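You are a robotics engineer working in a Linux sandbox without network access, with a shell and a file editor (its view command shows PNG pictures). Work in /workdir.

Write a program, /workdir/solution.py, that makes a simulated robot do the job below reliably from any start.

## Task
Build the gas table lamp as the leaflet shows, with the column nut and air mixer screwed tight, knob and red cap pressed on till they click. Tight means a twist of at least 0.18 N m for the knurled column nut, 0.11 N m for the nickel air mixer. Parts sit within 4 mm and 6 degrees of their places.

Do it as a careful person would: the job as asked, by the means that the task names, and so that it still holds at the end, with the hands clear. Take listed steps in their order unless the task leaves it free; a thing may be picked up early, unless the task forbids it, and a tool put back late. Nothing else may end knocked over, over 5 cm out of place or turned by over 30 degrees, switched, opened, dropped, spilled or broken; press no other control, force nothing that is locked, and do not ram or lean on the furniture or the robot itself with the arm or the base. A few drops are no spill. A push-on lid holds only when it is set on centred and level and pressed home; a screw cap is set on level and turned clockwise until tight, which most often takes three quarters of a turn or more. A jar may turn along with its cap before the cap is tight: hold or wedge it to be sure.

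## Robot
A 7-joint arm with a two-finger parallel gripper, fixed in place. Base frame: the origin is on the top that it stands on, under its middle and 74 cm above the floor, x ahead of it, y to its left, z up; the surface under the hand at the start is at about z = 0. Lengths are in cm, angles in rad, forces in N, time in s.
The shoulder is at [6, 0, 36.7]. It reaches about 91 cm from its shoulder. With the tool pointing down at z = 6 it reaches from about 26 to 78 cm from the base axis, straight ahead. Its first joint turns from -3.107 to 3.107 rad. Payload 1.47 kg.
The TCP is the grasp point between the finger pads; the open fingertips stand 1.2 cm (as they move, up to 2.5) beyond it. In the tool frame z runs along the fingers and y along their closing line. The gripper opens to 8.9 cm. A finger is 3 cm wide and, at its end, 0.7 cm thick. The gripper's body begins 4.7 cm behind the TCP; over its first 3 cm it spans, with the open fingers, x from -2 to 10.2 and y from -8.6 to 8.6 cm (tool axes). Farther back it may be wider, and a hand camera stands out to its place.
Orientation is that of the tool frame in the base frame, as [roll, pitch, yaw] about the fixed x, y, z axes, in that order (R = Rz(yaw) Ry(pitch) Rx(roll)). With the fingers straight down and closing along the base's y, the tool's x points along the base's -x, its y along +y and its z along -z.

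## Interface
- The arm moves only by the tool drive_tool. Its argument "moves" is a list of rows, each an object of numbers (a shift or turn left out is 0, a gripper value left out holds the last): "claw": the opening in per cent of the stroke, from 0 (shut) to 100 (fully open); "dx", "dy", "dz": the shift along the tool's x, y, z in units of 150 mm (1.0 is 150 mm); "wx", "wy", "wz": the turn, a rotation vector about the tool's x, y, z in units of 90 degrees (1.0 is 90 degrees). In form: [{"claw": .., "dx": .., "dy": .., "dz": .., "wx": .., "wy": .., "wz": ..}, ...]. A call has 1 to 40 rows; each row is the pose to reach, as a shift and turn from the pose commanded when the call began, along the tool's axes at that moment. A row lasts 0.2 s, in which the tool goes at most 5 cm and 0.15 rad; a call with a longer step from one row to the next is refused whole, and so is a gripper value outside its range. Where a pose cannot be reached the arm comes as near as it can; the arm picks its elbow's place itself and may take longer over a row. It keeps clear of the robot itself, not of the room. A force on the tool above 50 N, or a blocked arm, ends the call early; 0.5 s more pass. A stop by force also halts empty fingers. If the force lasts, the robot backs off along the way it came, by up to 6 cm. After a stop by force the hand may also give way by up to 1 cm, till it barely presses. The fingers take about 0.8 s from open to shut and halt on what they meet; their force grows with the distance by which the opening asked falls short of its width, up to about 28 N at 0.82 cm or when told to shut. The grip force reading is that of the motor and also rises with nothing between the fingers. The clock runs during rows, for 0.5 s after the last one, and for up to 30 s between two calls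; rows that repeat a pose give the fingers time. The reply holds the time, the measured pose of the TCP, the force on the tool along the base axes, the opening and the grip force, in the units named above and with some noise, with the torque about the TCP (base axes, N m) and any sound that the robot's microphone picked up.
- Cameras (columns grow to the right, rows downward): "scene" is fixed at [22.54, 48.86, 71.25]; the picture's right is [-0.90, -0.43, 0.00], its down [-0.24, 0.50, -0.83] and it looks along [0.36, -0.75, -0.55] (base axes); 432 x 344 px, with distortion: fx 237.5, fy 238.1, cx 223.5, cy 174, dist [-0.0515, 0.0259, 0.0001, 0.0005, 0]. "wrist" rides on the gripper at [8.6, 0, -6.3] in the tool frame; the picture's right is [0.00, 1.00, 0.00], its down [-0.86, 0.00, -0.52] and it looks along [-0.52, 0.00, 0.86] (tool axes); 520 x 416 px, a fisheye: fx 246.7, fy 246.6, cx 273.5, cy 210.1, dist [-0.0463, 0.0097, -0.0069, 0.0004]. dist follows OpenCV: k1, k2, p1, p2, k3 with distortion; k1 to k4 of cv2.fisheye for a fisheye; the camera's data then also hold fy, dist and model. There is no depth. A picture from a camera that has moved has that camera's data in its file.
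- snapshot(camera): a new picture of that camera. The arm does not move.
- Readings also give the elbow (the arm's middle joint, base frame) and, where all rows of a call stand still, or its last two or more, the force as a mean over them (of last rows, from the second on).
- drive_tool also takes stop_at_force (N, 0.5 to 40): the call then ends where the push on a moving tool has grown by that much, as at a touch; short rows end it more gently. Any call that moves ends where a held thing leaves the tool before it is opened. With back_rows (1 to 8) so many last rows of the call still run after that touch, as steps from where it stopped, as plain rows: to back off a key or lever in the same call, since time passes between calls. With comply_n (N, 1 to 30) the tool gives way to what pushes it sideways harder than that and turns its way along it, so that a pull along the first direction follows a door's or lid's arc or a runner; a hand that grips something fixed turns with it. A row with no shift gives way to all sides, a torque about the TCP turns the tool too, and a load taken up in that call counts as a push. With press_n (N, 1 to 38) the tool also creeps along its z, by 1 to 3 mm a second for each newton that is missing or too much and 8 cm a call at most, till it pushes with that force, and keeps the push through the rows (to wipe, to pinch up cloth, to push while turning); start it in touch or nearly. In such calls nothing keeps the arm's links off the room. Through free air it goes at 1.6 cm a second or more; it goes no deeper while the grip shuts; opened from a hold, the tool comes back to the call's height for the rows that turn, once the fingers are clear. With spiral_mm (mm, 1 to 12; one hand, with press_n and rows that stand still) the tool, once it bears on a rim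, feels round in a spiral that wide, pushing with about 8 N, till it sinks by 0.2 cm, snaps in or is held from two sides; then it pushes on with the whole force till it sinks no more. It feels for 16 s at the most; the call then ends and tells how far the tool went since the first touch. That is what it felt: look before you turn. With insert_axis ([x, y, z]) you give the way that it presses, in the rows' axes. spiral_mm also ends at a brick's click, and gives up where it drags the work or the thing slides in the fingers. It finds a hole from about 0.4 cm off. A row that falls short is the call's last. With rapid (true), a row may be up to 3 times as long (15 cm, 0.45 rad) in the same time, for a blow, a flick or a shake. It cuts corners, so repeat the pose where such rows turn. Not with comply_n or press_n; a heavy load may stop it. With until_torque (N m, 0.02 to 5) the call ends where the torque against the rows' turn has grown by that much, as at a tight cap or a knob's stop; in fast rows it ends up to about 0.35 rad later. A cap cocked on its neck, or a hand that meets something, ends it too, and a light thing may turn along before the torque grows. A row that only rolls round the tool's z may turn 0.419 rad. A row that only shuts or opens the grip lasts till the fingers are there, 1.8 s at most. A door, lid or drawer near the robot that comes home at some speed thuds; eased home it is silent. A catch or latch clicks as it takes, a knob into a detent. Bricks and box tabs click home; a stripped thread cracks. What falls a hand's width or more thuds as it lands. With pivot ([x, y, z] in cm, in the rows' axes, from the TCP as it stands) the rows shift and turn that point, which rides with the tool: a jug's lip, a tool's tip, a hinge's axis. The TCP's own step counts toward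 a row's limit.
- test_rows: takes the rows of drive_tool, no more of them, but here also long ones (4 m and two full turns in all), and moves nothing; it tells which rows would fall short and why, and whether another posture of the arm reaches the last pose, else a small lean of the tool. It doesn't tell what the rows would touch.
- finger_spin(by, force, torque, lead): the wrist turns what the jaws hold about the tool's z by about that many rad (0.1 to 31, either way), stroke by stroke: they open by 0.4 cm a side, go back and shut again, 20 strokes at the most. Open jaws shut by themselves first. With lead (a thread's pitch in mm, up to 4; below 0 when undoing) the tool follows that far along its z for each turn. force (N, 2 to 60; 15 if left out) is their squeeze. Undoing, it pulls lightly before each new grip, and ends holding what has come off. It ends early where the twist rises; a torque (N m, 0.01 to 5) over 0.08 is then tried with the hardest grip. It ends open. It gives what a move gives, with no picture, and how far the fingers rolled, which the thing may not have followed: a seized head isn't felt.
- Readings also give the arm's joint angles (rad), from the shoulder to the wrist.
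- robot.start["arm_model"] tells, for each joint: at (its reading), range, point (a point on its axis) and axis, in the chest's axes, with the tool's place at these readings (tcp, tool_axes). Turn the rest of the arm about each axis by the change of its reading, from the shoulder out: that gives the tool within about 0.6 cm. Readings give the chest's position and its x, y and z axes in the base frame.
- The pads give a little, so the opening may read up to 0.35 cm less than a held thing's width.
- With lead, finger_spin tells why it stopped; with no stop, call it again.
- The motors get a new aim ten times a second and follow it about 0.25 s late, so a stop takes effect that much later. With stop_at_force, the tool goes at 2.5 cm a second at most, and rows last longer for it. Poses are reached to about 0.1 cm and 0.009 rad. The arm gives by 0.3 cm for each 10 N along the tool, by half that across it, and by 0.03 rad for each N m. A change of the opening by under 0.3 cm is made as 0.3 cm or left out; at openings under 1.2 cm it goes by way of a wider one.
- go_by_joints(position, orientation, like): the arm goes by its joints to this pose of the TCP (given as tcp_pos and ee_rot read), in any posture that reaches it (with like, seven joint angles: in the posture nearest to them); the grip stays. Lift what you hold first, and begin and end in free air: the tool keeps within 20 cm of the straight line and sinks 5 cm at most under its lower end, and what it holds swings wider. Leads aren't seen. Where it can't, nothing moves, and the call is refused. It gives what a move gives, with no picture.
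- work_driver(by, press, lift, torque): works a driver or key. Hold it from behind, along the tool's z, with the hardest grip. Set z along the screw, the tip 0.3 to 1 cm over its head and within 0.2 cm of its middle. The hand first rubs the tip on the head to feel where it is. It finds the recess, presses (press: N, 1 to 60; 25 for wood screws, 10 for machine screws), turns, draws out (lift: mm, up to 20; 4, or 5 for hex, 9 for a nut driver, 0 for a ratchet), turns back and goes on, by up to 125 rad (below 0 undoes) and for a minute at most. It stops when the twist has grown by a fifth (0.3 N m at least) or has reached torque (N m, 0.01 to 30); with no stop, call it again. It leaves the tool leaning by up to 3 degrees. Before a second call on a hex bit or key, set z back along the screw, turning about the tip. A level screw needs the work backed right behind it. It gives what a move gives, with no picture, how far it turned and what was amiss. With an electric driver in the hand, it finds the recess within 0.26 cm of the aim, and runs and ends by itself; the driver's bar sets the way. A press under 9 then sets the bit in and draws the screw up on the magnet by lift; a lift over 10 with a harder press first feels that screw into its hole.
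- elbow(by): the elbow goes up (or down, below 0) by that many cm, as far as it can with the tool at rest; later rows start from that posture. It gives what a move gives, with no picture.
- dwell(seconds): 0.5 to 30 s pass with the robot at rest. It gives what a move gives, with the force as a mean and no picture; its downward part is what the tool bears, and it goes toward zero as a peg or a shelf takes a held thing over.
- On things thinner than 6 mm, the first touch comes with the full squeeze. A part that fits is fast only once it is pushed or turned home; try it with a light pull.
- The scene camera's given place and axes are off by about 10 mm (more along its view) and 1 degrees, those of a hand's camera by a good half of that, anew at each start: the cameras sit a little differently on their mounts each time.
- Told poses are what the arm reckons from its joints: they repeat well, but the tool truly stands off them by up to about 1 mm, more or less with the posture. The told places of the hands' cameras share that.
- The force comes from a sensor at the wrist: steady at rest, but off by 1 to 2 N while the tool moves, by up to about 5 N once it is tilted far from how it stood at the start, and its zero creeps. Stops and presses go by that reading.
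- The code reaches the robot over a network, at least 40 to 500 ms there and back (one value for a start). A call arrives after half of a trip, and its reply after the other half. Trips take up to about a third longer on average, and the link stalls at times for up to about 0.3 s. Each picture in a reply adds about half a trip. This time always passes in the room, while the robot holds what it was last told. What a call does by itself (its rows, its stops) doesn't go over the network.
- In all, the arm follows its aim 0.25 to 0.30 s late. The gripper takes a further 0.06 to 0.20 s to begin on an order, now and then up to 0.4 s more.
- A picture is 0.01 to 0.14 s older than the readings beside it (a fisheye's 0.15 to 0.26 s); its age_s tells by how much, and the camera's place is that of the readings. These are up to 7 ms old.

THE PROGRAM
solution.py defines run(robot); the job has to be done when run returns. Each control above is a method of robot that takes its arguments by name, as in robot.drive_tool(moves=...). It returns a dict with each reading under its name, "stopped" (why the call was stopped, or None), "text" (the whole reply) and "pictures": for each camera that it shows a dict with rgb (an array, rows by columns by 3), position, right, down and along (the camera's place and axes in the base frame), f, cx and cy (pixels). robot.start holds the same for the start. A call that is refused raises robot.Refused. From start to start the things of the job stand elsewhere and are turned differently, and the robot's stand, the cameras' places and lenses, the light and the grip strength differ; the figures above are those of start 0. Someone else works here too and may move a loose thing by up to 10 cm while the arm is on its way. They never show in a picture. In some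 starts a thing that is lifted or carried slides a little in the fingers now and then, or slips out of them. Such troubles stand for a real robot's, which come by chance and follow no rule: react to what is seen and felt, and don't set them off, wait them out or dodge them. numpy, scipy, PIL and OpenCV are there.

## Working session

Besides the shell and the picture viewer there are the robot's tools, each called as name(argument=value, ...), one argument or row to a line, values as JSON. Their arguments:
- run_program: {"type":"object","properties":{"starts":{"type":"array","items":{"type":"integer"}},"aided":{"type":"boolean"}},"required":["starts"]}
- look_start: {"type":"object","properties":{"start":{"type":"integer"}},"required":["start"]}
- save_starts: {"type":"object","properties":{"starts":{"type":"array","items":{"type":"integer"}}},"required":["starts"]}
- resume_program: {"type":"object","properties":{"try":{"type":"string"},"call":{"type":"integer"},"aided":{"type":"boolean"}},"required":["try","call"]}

Start 0 reads:
time: 0.0
tcp_pos: [34.35, -29.17, 35.29]
ee_rot: [-3.142, 0.0, 3.141]
wrist_force: [0.0, 0.0, 0.0]
moment: [0.0, 0.0, 0.0]
finger_gap: 8.88
grip_force: 0.1
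joint angles: [-0.862, -0.227, 0.056, 2.206, 0.014, 1.162, 2.33]
elbow: [5.3, 1.3, 66.4]
chest position: [-0.01, -0.02, 36.69]
chest axes: [[1.0, 0.0004, 0.0], [-0.0004, 1.0, 0.0], [0.0, 0.0, 1.0]]
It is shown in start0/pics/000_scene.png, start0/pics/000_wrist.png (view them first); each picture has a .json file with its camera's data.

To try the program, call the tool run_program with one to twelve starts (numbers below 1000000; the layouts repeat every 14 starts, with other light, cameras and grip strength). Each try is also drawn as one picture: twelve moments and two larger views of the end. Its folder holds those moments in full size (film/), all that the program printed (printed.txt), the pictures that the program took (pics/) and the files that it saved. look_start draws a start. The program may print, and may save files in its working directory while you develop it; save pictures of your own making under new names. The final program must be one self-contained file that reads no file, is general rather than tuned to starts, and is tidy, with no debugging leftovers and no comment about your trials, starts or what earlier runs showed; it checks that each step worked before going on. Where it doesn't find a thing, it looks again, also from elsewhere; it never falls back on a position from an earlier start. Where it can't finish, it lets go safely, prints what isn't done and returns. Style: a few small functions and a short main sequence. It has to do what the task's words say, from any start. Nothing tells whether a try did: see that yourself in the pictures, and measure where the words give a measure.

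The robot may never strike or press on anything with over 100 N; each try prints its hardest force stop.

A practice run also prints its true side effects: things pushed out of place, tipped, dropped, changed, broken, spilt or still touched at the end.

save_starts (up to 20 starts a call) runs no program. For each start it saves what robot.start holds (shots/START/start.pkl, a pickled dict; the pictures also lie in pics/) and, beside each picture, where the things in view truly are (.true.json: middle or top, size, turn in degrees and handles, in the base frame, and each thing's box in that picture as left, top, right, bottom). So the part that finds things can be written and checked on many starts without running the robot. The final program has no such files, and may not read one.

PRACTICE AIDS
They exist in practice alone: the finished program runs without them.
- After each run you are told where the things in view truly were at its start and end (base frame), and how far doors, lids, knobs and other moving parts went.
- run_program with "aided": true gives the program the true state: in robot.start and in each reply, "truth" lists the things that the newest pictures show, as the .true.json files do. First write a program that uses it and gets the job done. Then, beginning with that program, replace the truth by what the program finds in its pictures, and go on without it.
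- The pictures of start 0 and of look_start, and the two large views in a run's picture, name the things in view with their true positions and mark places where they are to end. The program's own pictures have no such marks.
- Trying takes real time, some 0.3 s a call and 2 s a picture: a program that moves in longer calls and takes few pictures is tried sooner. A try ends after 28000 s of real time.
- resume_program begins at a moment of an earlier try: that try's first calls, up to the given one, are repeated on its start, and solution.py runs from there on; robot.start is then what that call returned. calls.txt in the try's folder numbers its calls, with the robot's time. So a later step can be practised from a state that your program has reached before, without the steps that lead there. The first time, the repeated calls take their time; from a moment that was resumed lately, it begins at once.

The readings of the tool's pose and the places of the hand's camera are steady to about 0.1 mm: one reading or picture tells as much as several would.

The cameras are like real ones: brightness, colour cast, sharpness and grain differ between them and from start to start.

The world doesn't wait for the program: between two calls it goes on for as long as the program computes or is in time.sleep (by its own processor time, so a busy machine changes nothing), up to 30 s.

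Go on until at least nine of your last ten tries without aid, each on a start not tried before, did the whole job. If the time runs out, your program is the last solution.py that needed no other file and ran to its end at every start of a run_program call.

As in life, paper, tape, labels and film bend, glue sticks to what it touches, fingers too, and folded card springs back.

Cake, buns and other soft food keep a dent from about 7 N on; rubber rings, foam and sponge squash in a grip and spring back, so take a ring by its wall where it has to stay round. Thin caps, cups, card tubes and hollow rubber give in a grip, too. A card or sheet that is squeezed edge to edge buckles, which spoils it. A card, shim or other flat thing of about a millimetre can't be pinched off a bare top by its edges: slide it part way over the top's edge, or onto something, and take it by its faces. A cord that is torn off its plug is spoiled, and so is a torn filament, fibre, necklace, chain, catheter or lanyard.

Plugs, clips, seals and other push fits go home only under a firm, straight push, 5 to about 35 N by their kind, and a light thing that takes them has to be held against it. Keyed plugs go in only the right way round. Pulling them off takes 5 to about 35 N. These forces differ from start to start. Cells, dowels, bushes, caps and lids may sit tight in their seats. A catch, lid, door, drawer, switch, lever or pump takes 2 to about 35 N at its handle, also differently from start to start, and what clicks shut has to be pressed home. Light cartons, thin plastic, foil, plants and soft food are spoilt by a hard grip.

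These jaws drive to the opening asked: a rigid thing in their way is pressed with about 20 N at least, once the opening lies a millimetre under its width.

```bash
cd /workdir; ls -laR . | head -50; cat start0/pics/*.json; nproc; python -V
```

```text
.:
total 16
drwxr-xr-x  4 agent agent 4096 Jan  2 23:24 .
drwxr-xr-x 22 root  root  4096 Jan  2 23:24 ..
drwxr-xr-x  2 agent agent 4096 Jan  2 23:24 pics
drwxr-xr-x  3 agent agent 4096 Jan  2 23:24 start0

./pics:
total 8
drwxr-xr-x 2 agent agent 4096 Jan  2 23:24 .
drwxr-xr-x 4 agent agent 4096 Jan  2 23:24 ..

./start0:
total 12
drwxr-xr-x 3 agent agent 4096 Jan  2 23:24 .
drwxr-xr-x 4 agent agent 4096 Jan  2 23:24 ..
drwxr-xr-x 2 agent agent 4096 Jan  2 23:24 pics

./start0/pics:
total 588
drwxr-xr-x 2 agent agent   4096 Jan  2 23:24 .
drwxr-xr-x 3 agent agent   4096 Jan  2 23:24 ..
-rw-r--r-- 1 agent agent    274 Jan  1  1970 000_scene.json
-rw-r--r-- 1 agent agent 222688 Jan  1  1970 000_scene.png
-rw-r--r-- 1 agent agent    270 Jan  1  1970 000_wrist.json
-rw-r--r-- 1 agent agent 359012 Jan  1  1970 000_wrist.png
{"position": [22.54, 48.86, 71.25], "right": [-0.9043, -0.4269, 0.0], "down": [-0.2355, 0.4988, -0.8341], "along": [0.3561, -0.7543, -0.5516], "f": 237.5, "cx": 223.5, "cy": 174.0, "fy": 238.1, "dist": [-0.0515, 0.0259, 0.0001, 0.0005, 0], "model": "radial", "age_s": 0.042}{"position": [25.72, -29.1, 41.64], "right": [0.0006, 1.0, 0.0002], "down": [0.8551, -0.0006, 0.5184], "along": [0.5184, -0.0001, -0.8551], "f": 246.7, "cx": 273.5, "cy": 210.1, "fy": 246.6, "dist": [-0.0463, 0.0097, -0.0069, 0.0004], "model": "fisheye", "age_s": 0.202}2
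Python 3.13.15
```

View /workdir/start0/pics/000_scene.png

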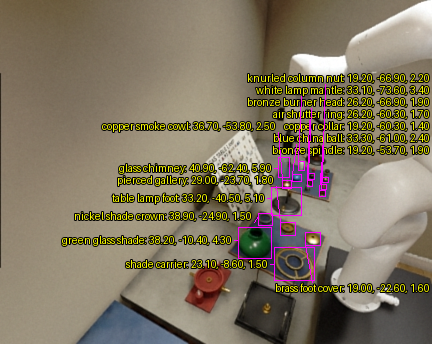

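View /workdir/start0/pics/000_wrist.png

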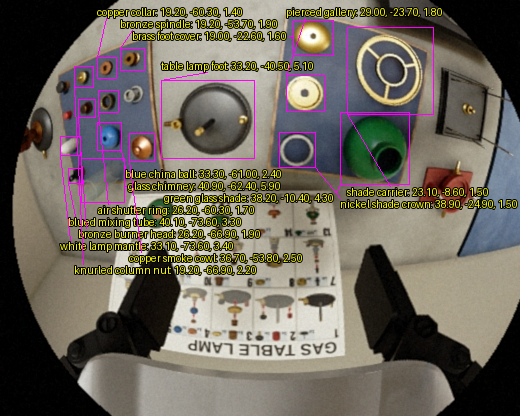

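save_starts(
  starts=[0,1,2,3,4,5,6,7,8,9,10,11,12,13],
)

```text
shots/0: start.pkl, pics/000_scene.true.json, pics/000_wrist.true.json
shots/1: start.pkl, pics/000_scene.true.json, pics/000_wrist.true.json
shots/2: start.pkl, pics/000_scene.true.json, pics/000_wrist.true.json
shots/3: start.pkl, pics/000_scene.true.json, pics/000_wrist.true.json
shots/4: start.pkl, pics/000_scene.true.json, pics/000_wrist.true.json
shots/5: start.pkl, pics/000_scene.true.json, pics/000_wrist.true.json
shots/6: start.pkl, pics/000_scene.true.json, pics/000_wrist.true.json
shots/7: start.pkl, pics/000_scene.true.json, pics/000_wrist.true.json
shots/8: start.pkl, pics/000_scene.true.json, pics/000_wrist.true.json
shots/9: start.pkl, pics/000_scene.true.json, pics/000_wrist.true.json
shots/10: start.pkl, pics/000_scene.true.json, pics/000_wrist.true.json
shots/11: start.pkl, pics/000_scene.true.json, pics/000_wrist.true.json
shots/12: start.pkl, pics/000_scene.true.json, pics/000_wrist.true.json
shots/13: start.pkl, pics/000_scene.true.json, pics/000_wrist.true.json
```

look_start(
  start=1,
)

```text
time: 0.0
tcp_pos: [30.41, -41.32, 33.5]
ee_rot: [3.142, 0.0, -3.141]
wrist_force: [0.0, 0.0, 0.0]
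moment: [0.0, 0.0, 0.0]
finger_gap: 8.87
grip_force: 0.1
joint angles: [-1.044, 0.03, 0.007, 1.983, 0.0, 1.129, 2.105]
elbow: [9.1, -5.3, 65.79]
chest position: [0.01, -0.01, 36.69]
chest axes: [[1.0, 0.0004, 0.0], [-0.0004, 1.0, 0.0], [0.0, 0.0, 1.0]]
pictures: runs/002_start1/pics/000_scene.png, runs/002_start1/pics/000_wrist.png
```

```bash
cd /workdir; ls -R shots/0 runs; cat shots/0/pics/000_wrist.true.json; echo; cat shots/0/pics/000_scene.true.json; python -c "
import pickle
d=pickle.load(open('shots/0/start.pkl','rb'))
for k,v in d.items():
    if k!='pictures': print(k,v)
for k,v in d['pictures'].items():
    print(k,{a:(b if a!='rgb' else b.shape) for a,b in v.items()})
"; pip list 2>/dev/null
```

```text
runs:
002_start1

runs/002_start1:
pics

runs/002_start1/pics:
000_scene.json
000_scene.png
000_wrist.json
000_wrist.png

shots/0:
pics
start.pkl

shots/0/pics:
000_scene.json
000_scene.png
000_scene.true.json
000_wrist.json
000_wrist.png
000_wrist.true.json
{"time_s": 0.0, "things": [{"name": "table lamp foot", "centre": [33.2, -40.5, 5.1], "size": [16.0, 13.2, 10.2], "yaw": -91.0, "tilt": 0, "foot_top_z": [0.0, 10.2], "box": [161, 80, 254, 158]}, {"name": "brass foot cover", "centre": [19.0, -22.6, 1.6], "size": [5.8, 5.8, 1.4], "yaw": -97.0, "tilt": 0, "foot_top_z": [0.9, 2.3], "box": [293, 20, 333, 55]}, {"name": "bronze spindle", "centre": [19.2, -53.7, 1.9], "size": [2.6, 2.6, 2.0], "yaw": -90.0, "tilt": 0, "foot_top_z": [0.9, 2.9], "box": [120, 48, 144, 70]}, {"name": "blue china ball", "centre": [33.3, -61.0, 2.4], "size": [4.6, 4.6, 3.0], "yaw": -90.0, "tilt": 0, "foot_top_z": [0.9, 3.9], "box": [97, 122, 121, 150]}, {"name": "copper collar", "centre": [19.2, -60.3, 1.4], "size": [2.8, 2.8, 1.0], "yaw": -90.0, "tilt": 0, "foot_top_z": [0.9, 1.9], "box":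 [97, 57, 116, 78]}, {"name": "air shutter ring", "centre": [26.2, -60.3, 1.7], "size": [3.0, 3.0, 1.6], "yaw": -90.0, "tilt": 0, "foot_top_z": [0.9, 2.5], "box": [98, 90, 118, 112]}, {"name": "blued mixing tube", "centre": [40.1, -73.6, 3.3], "size": [2.4, 2.4, 4.8], "yaw": -90.0, "tilt": 0, "foot_top_z": [0.9, 5.7], "box": [68, 168, 82, 183]}, {"name": "pierced gallery", "centre": [29.0, -23.7, 1.8], "size": [5.9, 5.9, 1.6], "yaw": -97.0, "tilt": 0, "foot_top_z": [0.9, 2.6], "box": [286, 75, 324, 111]}, {"name": "bronze burner head", "centre": [26.2, -66.9, 1.9], "size": [2.7, 2.7, 2.0], "yaw": -90.0, "tilt": 0, "foot_top_z": [0.9, 2.9], "box": [78, 99, 95, 117]}, {"name": "white lamp mantle", "centre": [33.1, -73.6, 3.4], "size": [2.7, 2.7, 5.0], "yaw": -90.0, "tilt": 0, "foot_top_z": [0.9, 5.9], "box": [60, 136, 80, 155]}, {"name": "shade carrier", "centre": [23.1, -8.6, 1.5], "size": [13.0, 13.0, 1.1], "yaw": -97.0, "tilt": 0, "foot_top_z": [0.9, 2.0], "box": [347, 27, 433, 114]}, {"name": "glass chimney", "centre": [40.9, -62.4, 5.9], "size": [4.4, 4.4, 10.0], "yaw": -90.0, "tilt": 0, "foot_top_z": [0.9, 10.9], "box": [81, 158, 124, 202]}, {"name": "green glass shade", "centre": [38.2, -10.4, 4.3], "size": [12.3, 12.3, 6.8], "yaw": -97.0, "tilt": 0, "foot_top_z": [0.9, 7.7], "box": [340, 112, 409, 184]}, {"name": "nickel shade crown", "centre": [38.9, -24.9, 1.5], "size": [5.9, 5.9, 1.2], "yaw": -97.0, "tilt": 0, "foot_top_z": [0.9, 2.1], "box": [279, 132, 315, 167]}, {"name": "copper smoke cowl", "centre": [36.7, -53.8, 2.5], "size": [4.8, 4.8, 3.2], "yaw": -90.0, "tilt": 0, "foot_top_z": [0.9, 4.1], "box": [129, 133, 154, 161]}, {"name": "knurled column nut", "centre": [19.2, -66.9, 2.2], "size": [2.6, 2.6, 2.6], "yaw": -90.0, "tilt": 0, "foot_top_z": [0.9, 3.5],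 "box": [74, 66, 93, 87]}]}
{"time_s": 0.0, "things": [{"name": "table lamp foot", "centre": [33.2, -40.5, 5.1], "size": [16.0, 13.2, 10.2], "yaw": -91.0, "tilt": 0, "foot_top_z": [0.0, 10.2], "box": [271, 187, 301, 215]}, {"name": "brass foot cover", "centre": [19.0, -22.6, 1.6], "size": [5.8, 5.8, 1.4], "yaw": -97.0, "tilt": 0, "foot_top_z": [0.9, 2.3], "box": [305, 232, 320, 245]}, {"name": "bronze spindle", "centre": [19.2, -53.7, 1.9], "size": [2.6, 2.6, 2.0], "yaw": -90.0, "tilt": 0, "foot_top_z": [0.9, 2.9], "box": [319, 190, 325, 196]}, {"name": "blue china ball", "centre": [33.3, -61.0, 2.4], "size": [4.6, 4.6, 3.0], "yaw": -90.0, "tilt": 0, "foot_top_z": [0.9, 3.9], "box": [292, 174, 301, 181]}, {"name": "copper collar", "centre": [19.2, -60.3, 1.4], "size": [2.8, 2.8, 1.0], "yaw": -90.0, "tilt": 0, "foot_top_z": [0.9, 1.9], "box": [321, 184, 326, 189]}, {"name": "air shutter ring", "centre": [26.2, -60.3, 1.7], "size": [3.0, 3.0, 1.6], "yaw": -90.0, "tilt": 0, "foot_top_z": [0.9, 2.5], "box": [307, 180, 312, 186]}, {"name": "blued mixing tube", "centre": [40.1, -73.6, 3.3], "size": [2.4, 2.4, 4.8], "yaw": -90.0, "tilt": 0, "foot_top_z": [0.9, 5.7]}, {"name": "pierced gallery", "centre": [29.0, -23.7, 1.8], "size": [5.9, 5.9, 1.6], "yaw": -97.0, "tilt": 0, "foot_top_z": [0.9, 2.6], "box": [280, 222, 295, 235]}, {"name": "bronze burner head", "centre": [26.2, -66.9, 1.9], "size": [2.7, 2.7, 2.0], "yaw": -90.0, "tilt": 0, "foot_top_z": [0.9, 2.9], "box": [308, 173, 314, 179]}, {"name": "white lamp mantle", "centre": [33.1, -73.6, 3.4], "size": [2.7, 2.7, 5.0], "yaw": -90.0, "tilt": 0, "foot_top_z": [0.9, 5.9], "box": [298, 161, 304, 170]}, {"name": "shade carrier", "centre": [23.1, -8.6, 1.5], "size": [13.0, 13.0, 1.1], "yaw": -97.0, "tilt": 0, "foot_top_z": [0.9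, 2.0], "box": [274, 247, 314, 280]}, {"name": "glass chimney", "centre": [40.9, -62.4, 5.9], "size": [4.4, 4.4, 10.0], "yaw": -90.0, "tilt": 0, "foot_top_z": [0.9, 10.9], "box": [278, 157, 289, 177]}, {"name": "green glass shade", "centre": [38.2, -10.4, 4.3], "size": [12.3, 12.3, 6.8], "yaw": -97.0, "tilt": 0, "foot_top_z": [0.9, 7.7], "box": [238, 227, 271, 258]}, {"name": "nickel shade crown", "centre": [38.9, -24.9, 1.5], "size": [5.9, 5.9, 1.2], "yaw": -97.0, "tilt": 0, "foot_top_z": [0.9, 2.1], "box": [258, 213, 272, 225]}, {"name": "copper smoke cowl", "centre": [36.7, -53.8, 2.5], "size": [4.8, 4.8, 3.2], "yaw": -90.0, "tilt": 0, "foot_top_z": [0.9, 4.1], "box": [282, 180, 291, 188]}, {"name": "knurled column nut", "centre": [19.2, -66.9, 2.2], "size": [2.6, 2.6, 2.6], "yaw": -90.0, "tilt": 0, "foot_top_z": [0.9, 3.5], "box": [322, 177, 328, 182]}]}stopped None
text time: 0.0
tcp_pos: [34.35, -29.17, 35.29]
ee_rot: [-3.142, 0.0, 3.141]
wrist_force: [0.0, 0.0, 0.0]
moment: [0.0, 0.0, 0.0]
finger_gap: 8.88
grip_force: 0.1
joint angles: [-0.862, -0.227, 0.056, 2.206, 0.014, 1.162, 2.33]
elbow: [5.3, 1.3, 66.4]
chest position: [-0.01, -0.02, 36.69]
chest axes: [[1.0, 0.0004, 0.0], [-0.0004, 1.0, 0.0], [0.0, 0.0, 1.0]]
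time 0.0
tcp_pos [34.35, -29.17, 35.29]
ee_rot [-3.142, 0.0, 3.141]
wrist_force [0.0, 0.0, 0.0]
moment [0.0, 0.0, 0.0]
finger_gap 8.88
grip_force 0.1
joint angles [-0.862, -0.227, 0.056, 2.206, 0.014, 1.162, 2.33]
elbow [5.3, 1.3, 66.4]
chest position [-0.01, -0.02, 36.69]
chest axes [[1.0, 0.0004, 0.0], [-0.0004, 1.0, 0.0], [0.0, 0.0, 1.0]]
arm_model {'at': [-0.86149, -0.22689, 0.05672, 2.2054, 0.01414, 1.16204, 2.33054], 'range': [[-3.05433, 3.05433], [-2.02458, 2.05949], [-3.05433, 3.05433], [-0.05236, 3.15905], [-3.05433, 3.05433], [-1.65806, 3.10669], [-3.05433, 3.05433]], 'point': [[6.0, 0.0, 0.0], [6.0, 0.0, 0.0], [1.71, 5.0, 28.55], [5.26, 1.32, 29.73], [29.09, -23.65, 23.26], [29.09, -23.65, 23.26], [34.32, -29.17, 13.56]], 'axis': [[0.0, 0.0, 1.0], [0.7589, 0.6512, 0.0], [-0.1465, 0.1707, 0.9744], [0.7217, 0.6921, -0.0127], [0.6317, -0.666, -0.3967], [0.7257, 0.6881, 0.0003], [0.0007, -0.0004, -1.0]], 'slides': [False, False, False, False, False, False, False], 'tcp': [34.33, -29.17, -1.42], 'tool_axes': [[-1.0, 0.001, -0.0007], [0.001, 1.0, -0.0004], [0.0007, -0.0004, -1.0]]}
scene {'position': array([22.54, 48.86, 71.25]), 'right': array([-0.9043, -0.4269,  0.    ]), 'down': array([-0.2355,  0.4988, -0.8341]), 'along': array([ 0.3561, -0.7543, -0.5516]), 'f': 237.5, 'cx': 223.5, 'cy': 174.0, 'fy': 238.1, 'dist': array([-0.0515,  0.0259,  0.0001,  0.0005,  0.    ]), 'model': 'radial', 'age_s': 0.042, 'rgb': (344, 432, 3)}
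wrist {'position': array([ 25.72, -29.1 ,  41.64]), 'right': array([6.e-04, 1.e+00, 2.e-04]), 'down': array([ 8.551e-01, -6.000e-04,  5.184e-01]), 'along': array([ 5.184e-01, -1.000e-04, -8.551e-01]), 'f': 246.7, 'cx': 273.5, 'cy': 210.1, 'fy': 246.6, 'dist': array([-0.0463,  0.0097, -0.0069,  0.0004]), 'model': 'fisheye', 'age_s': 0.202, 'rgb': (416, 520, 3)}
```

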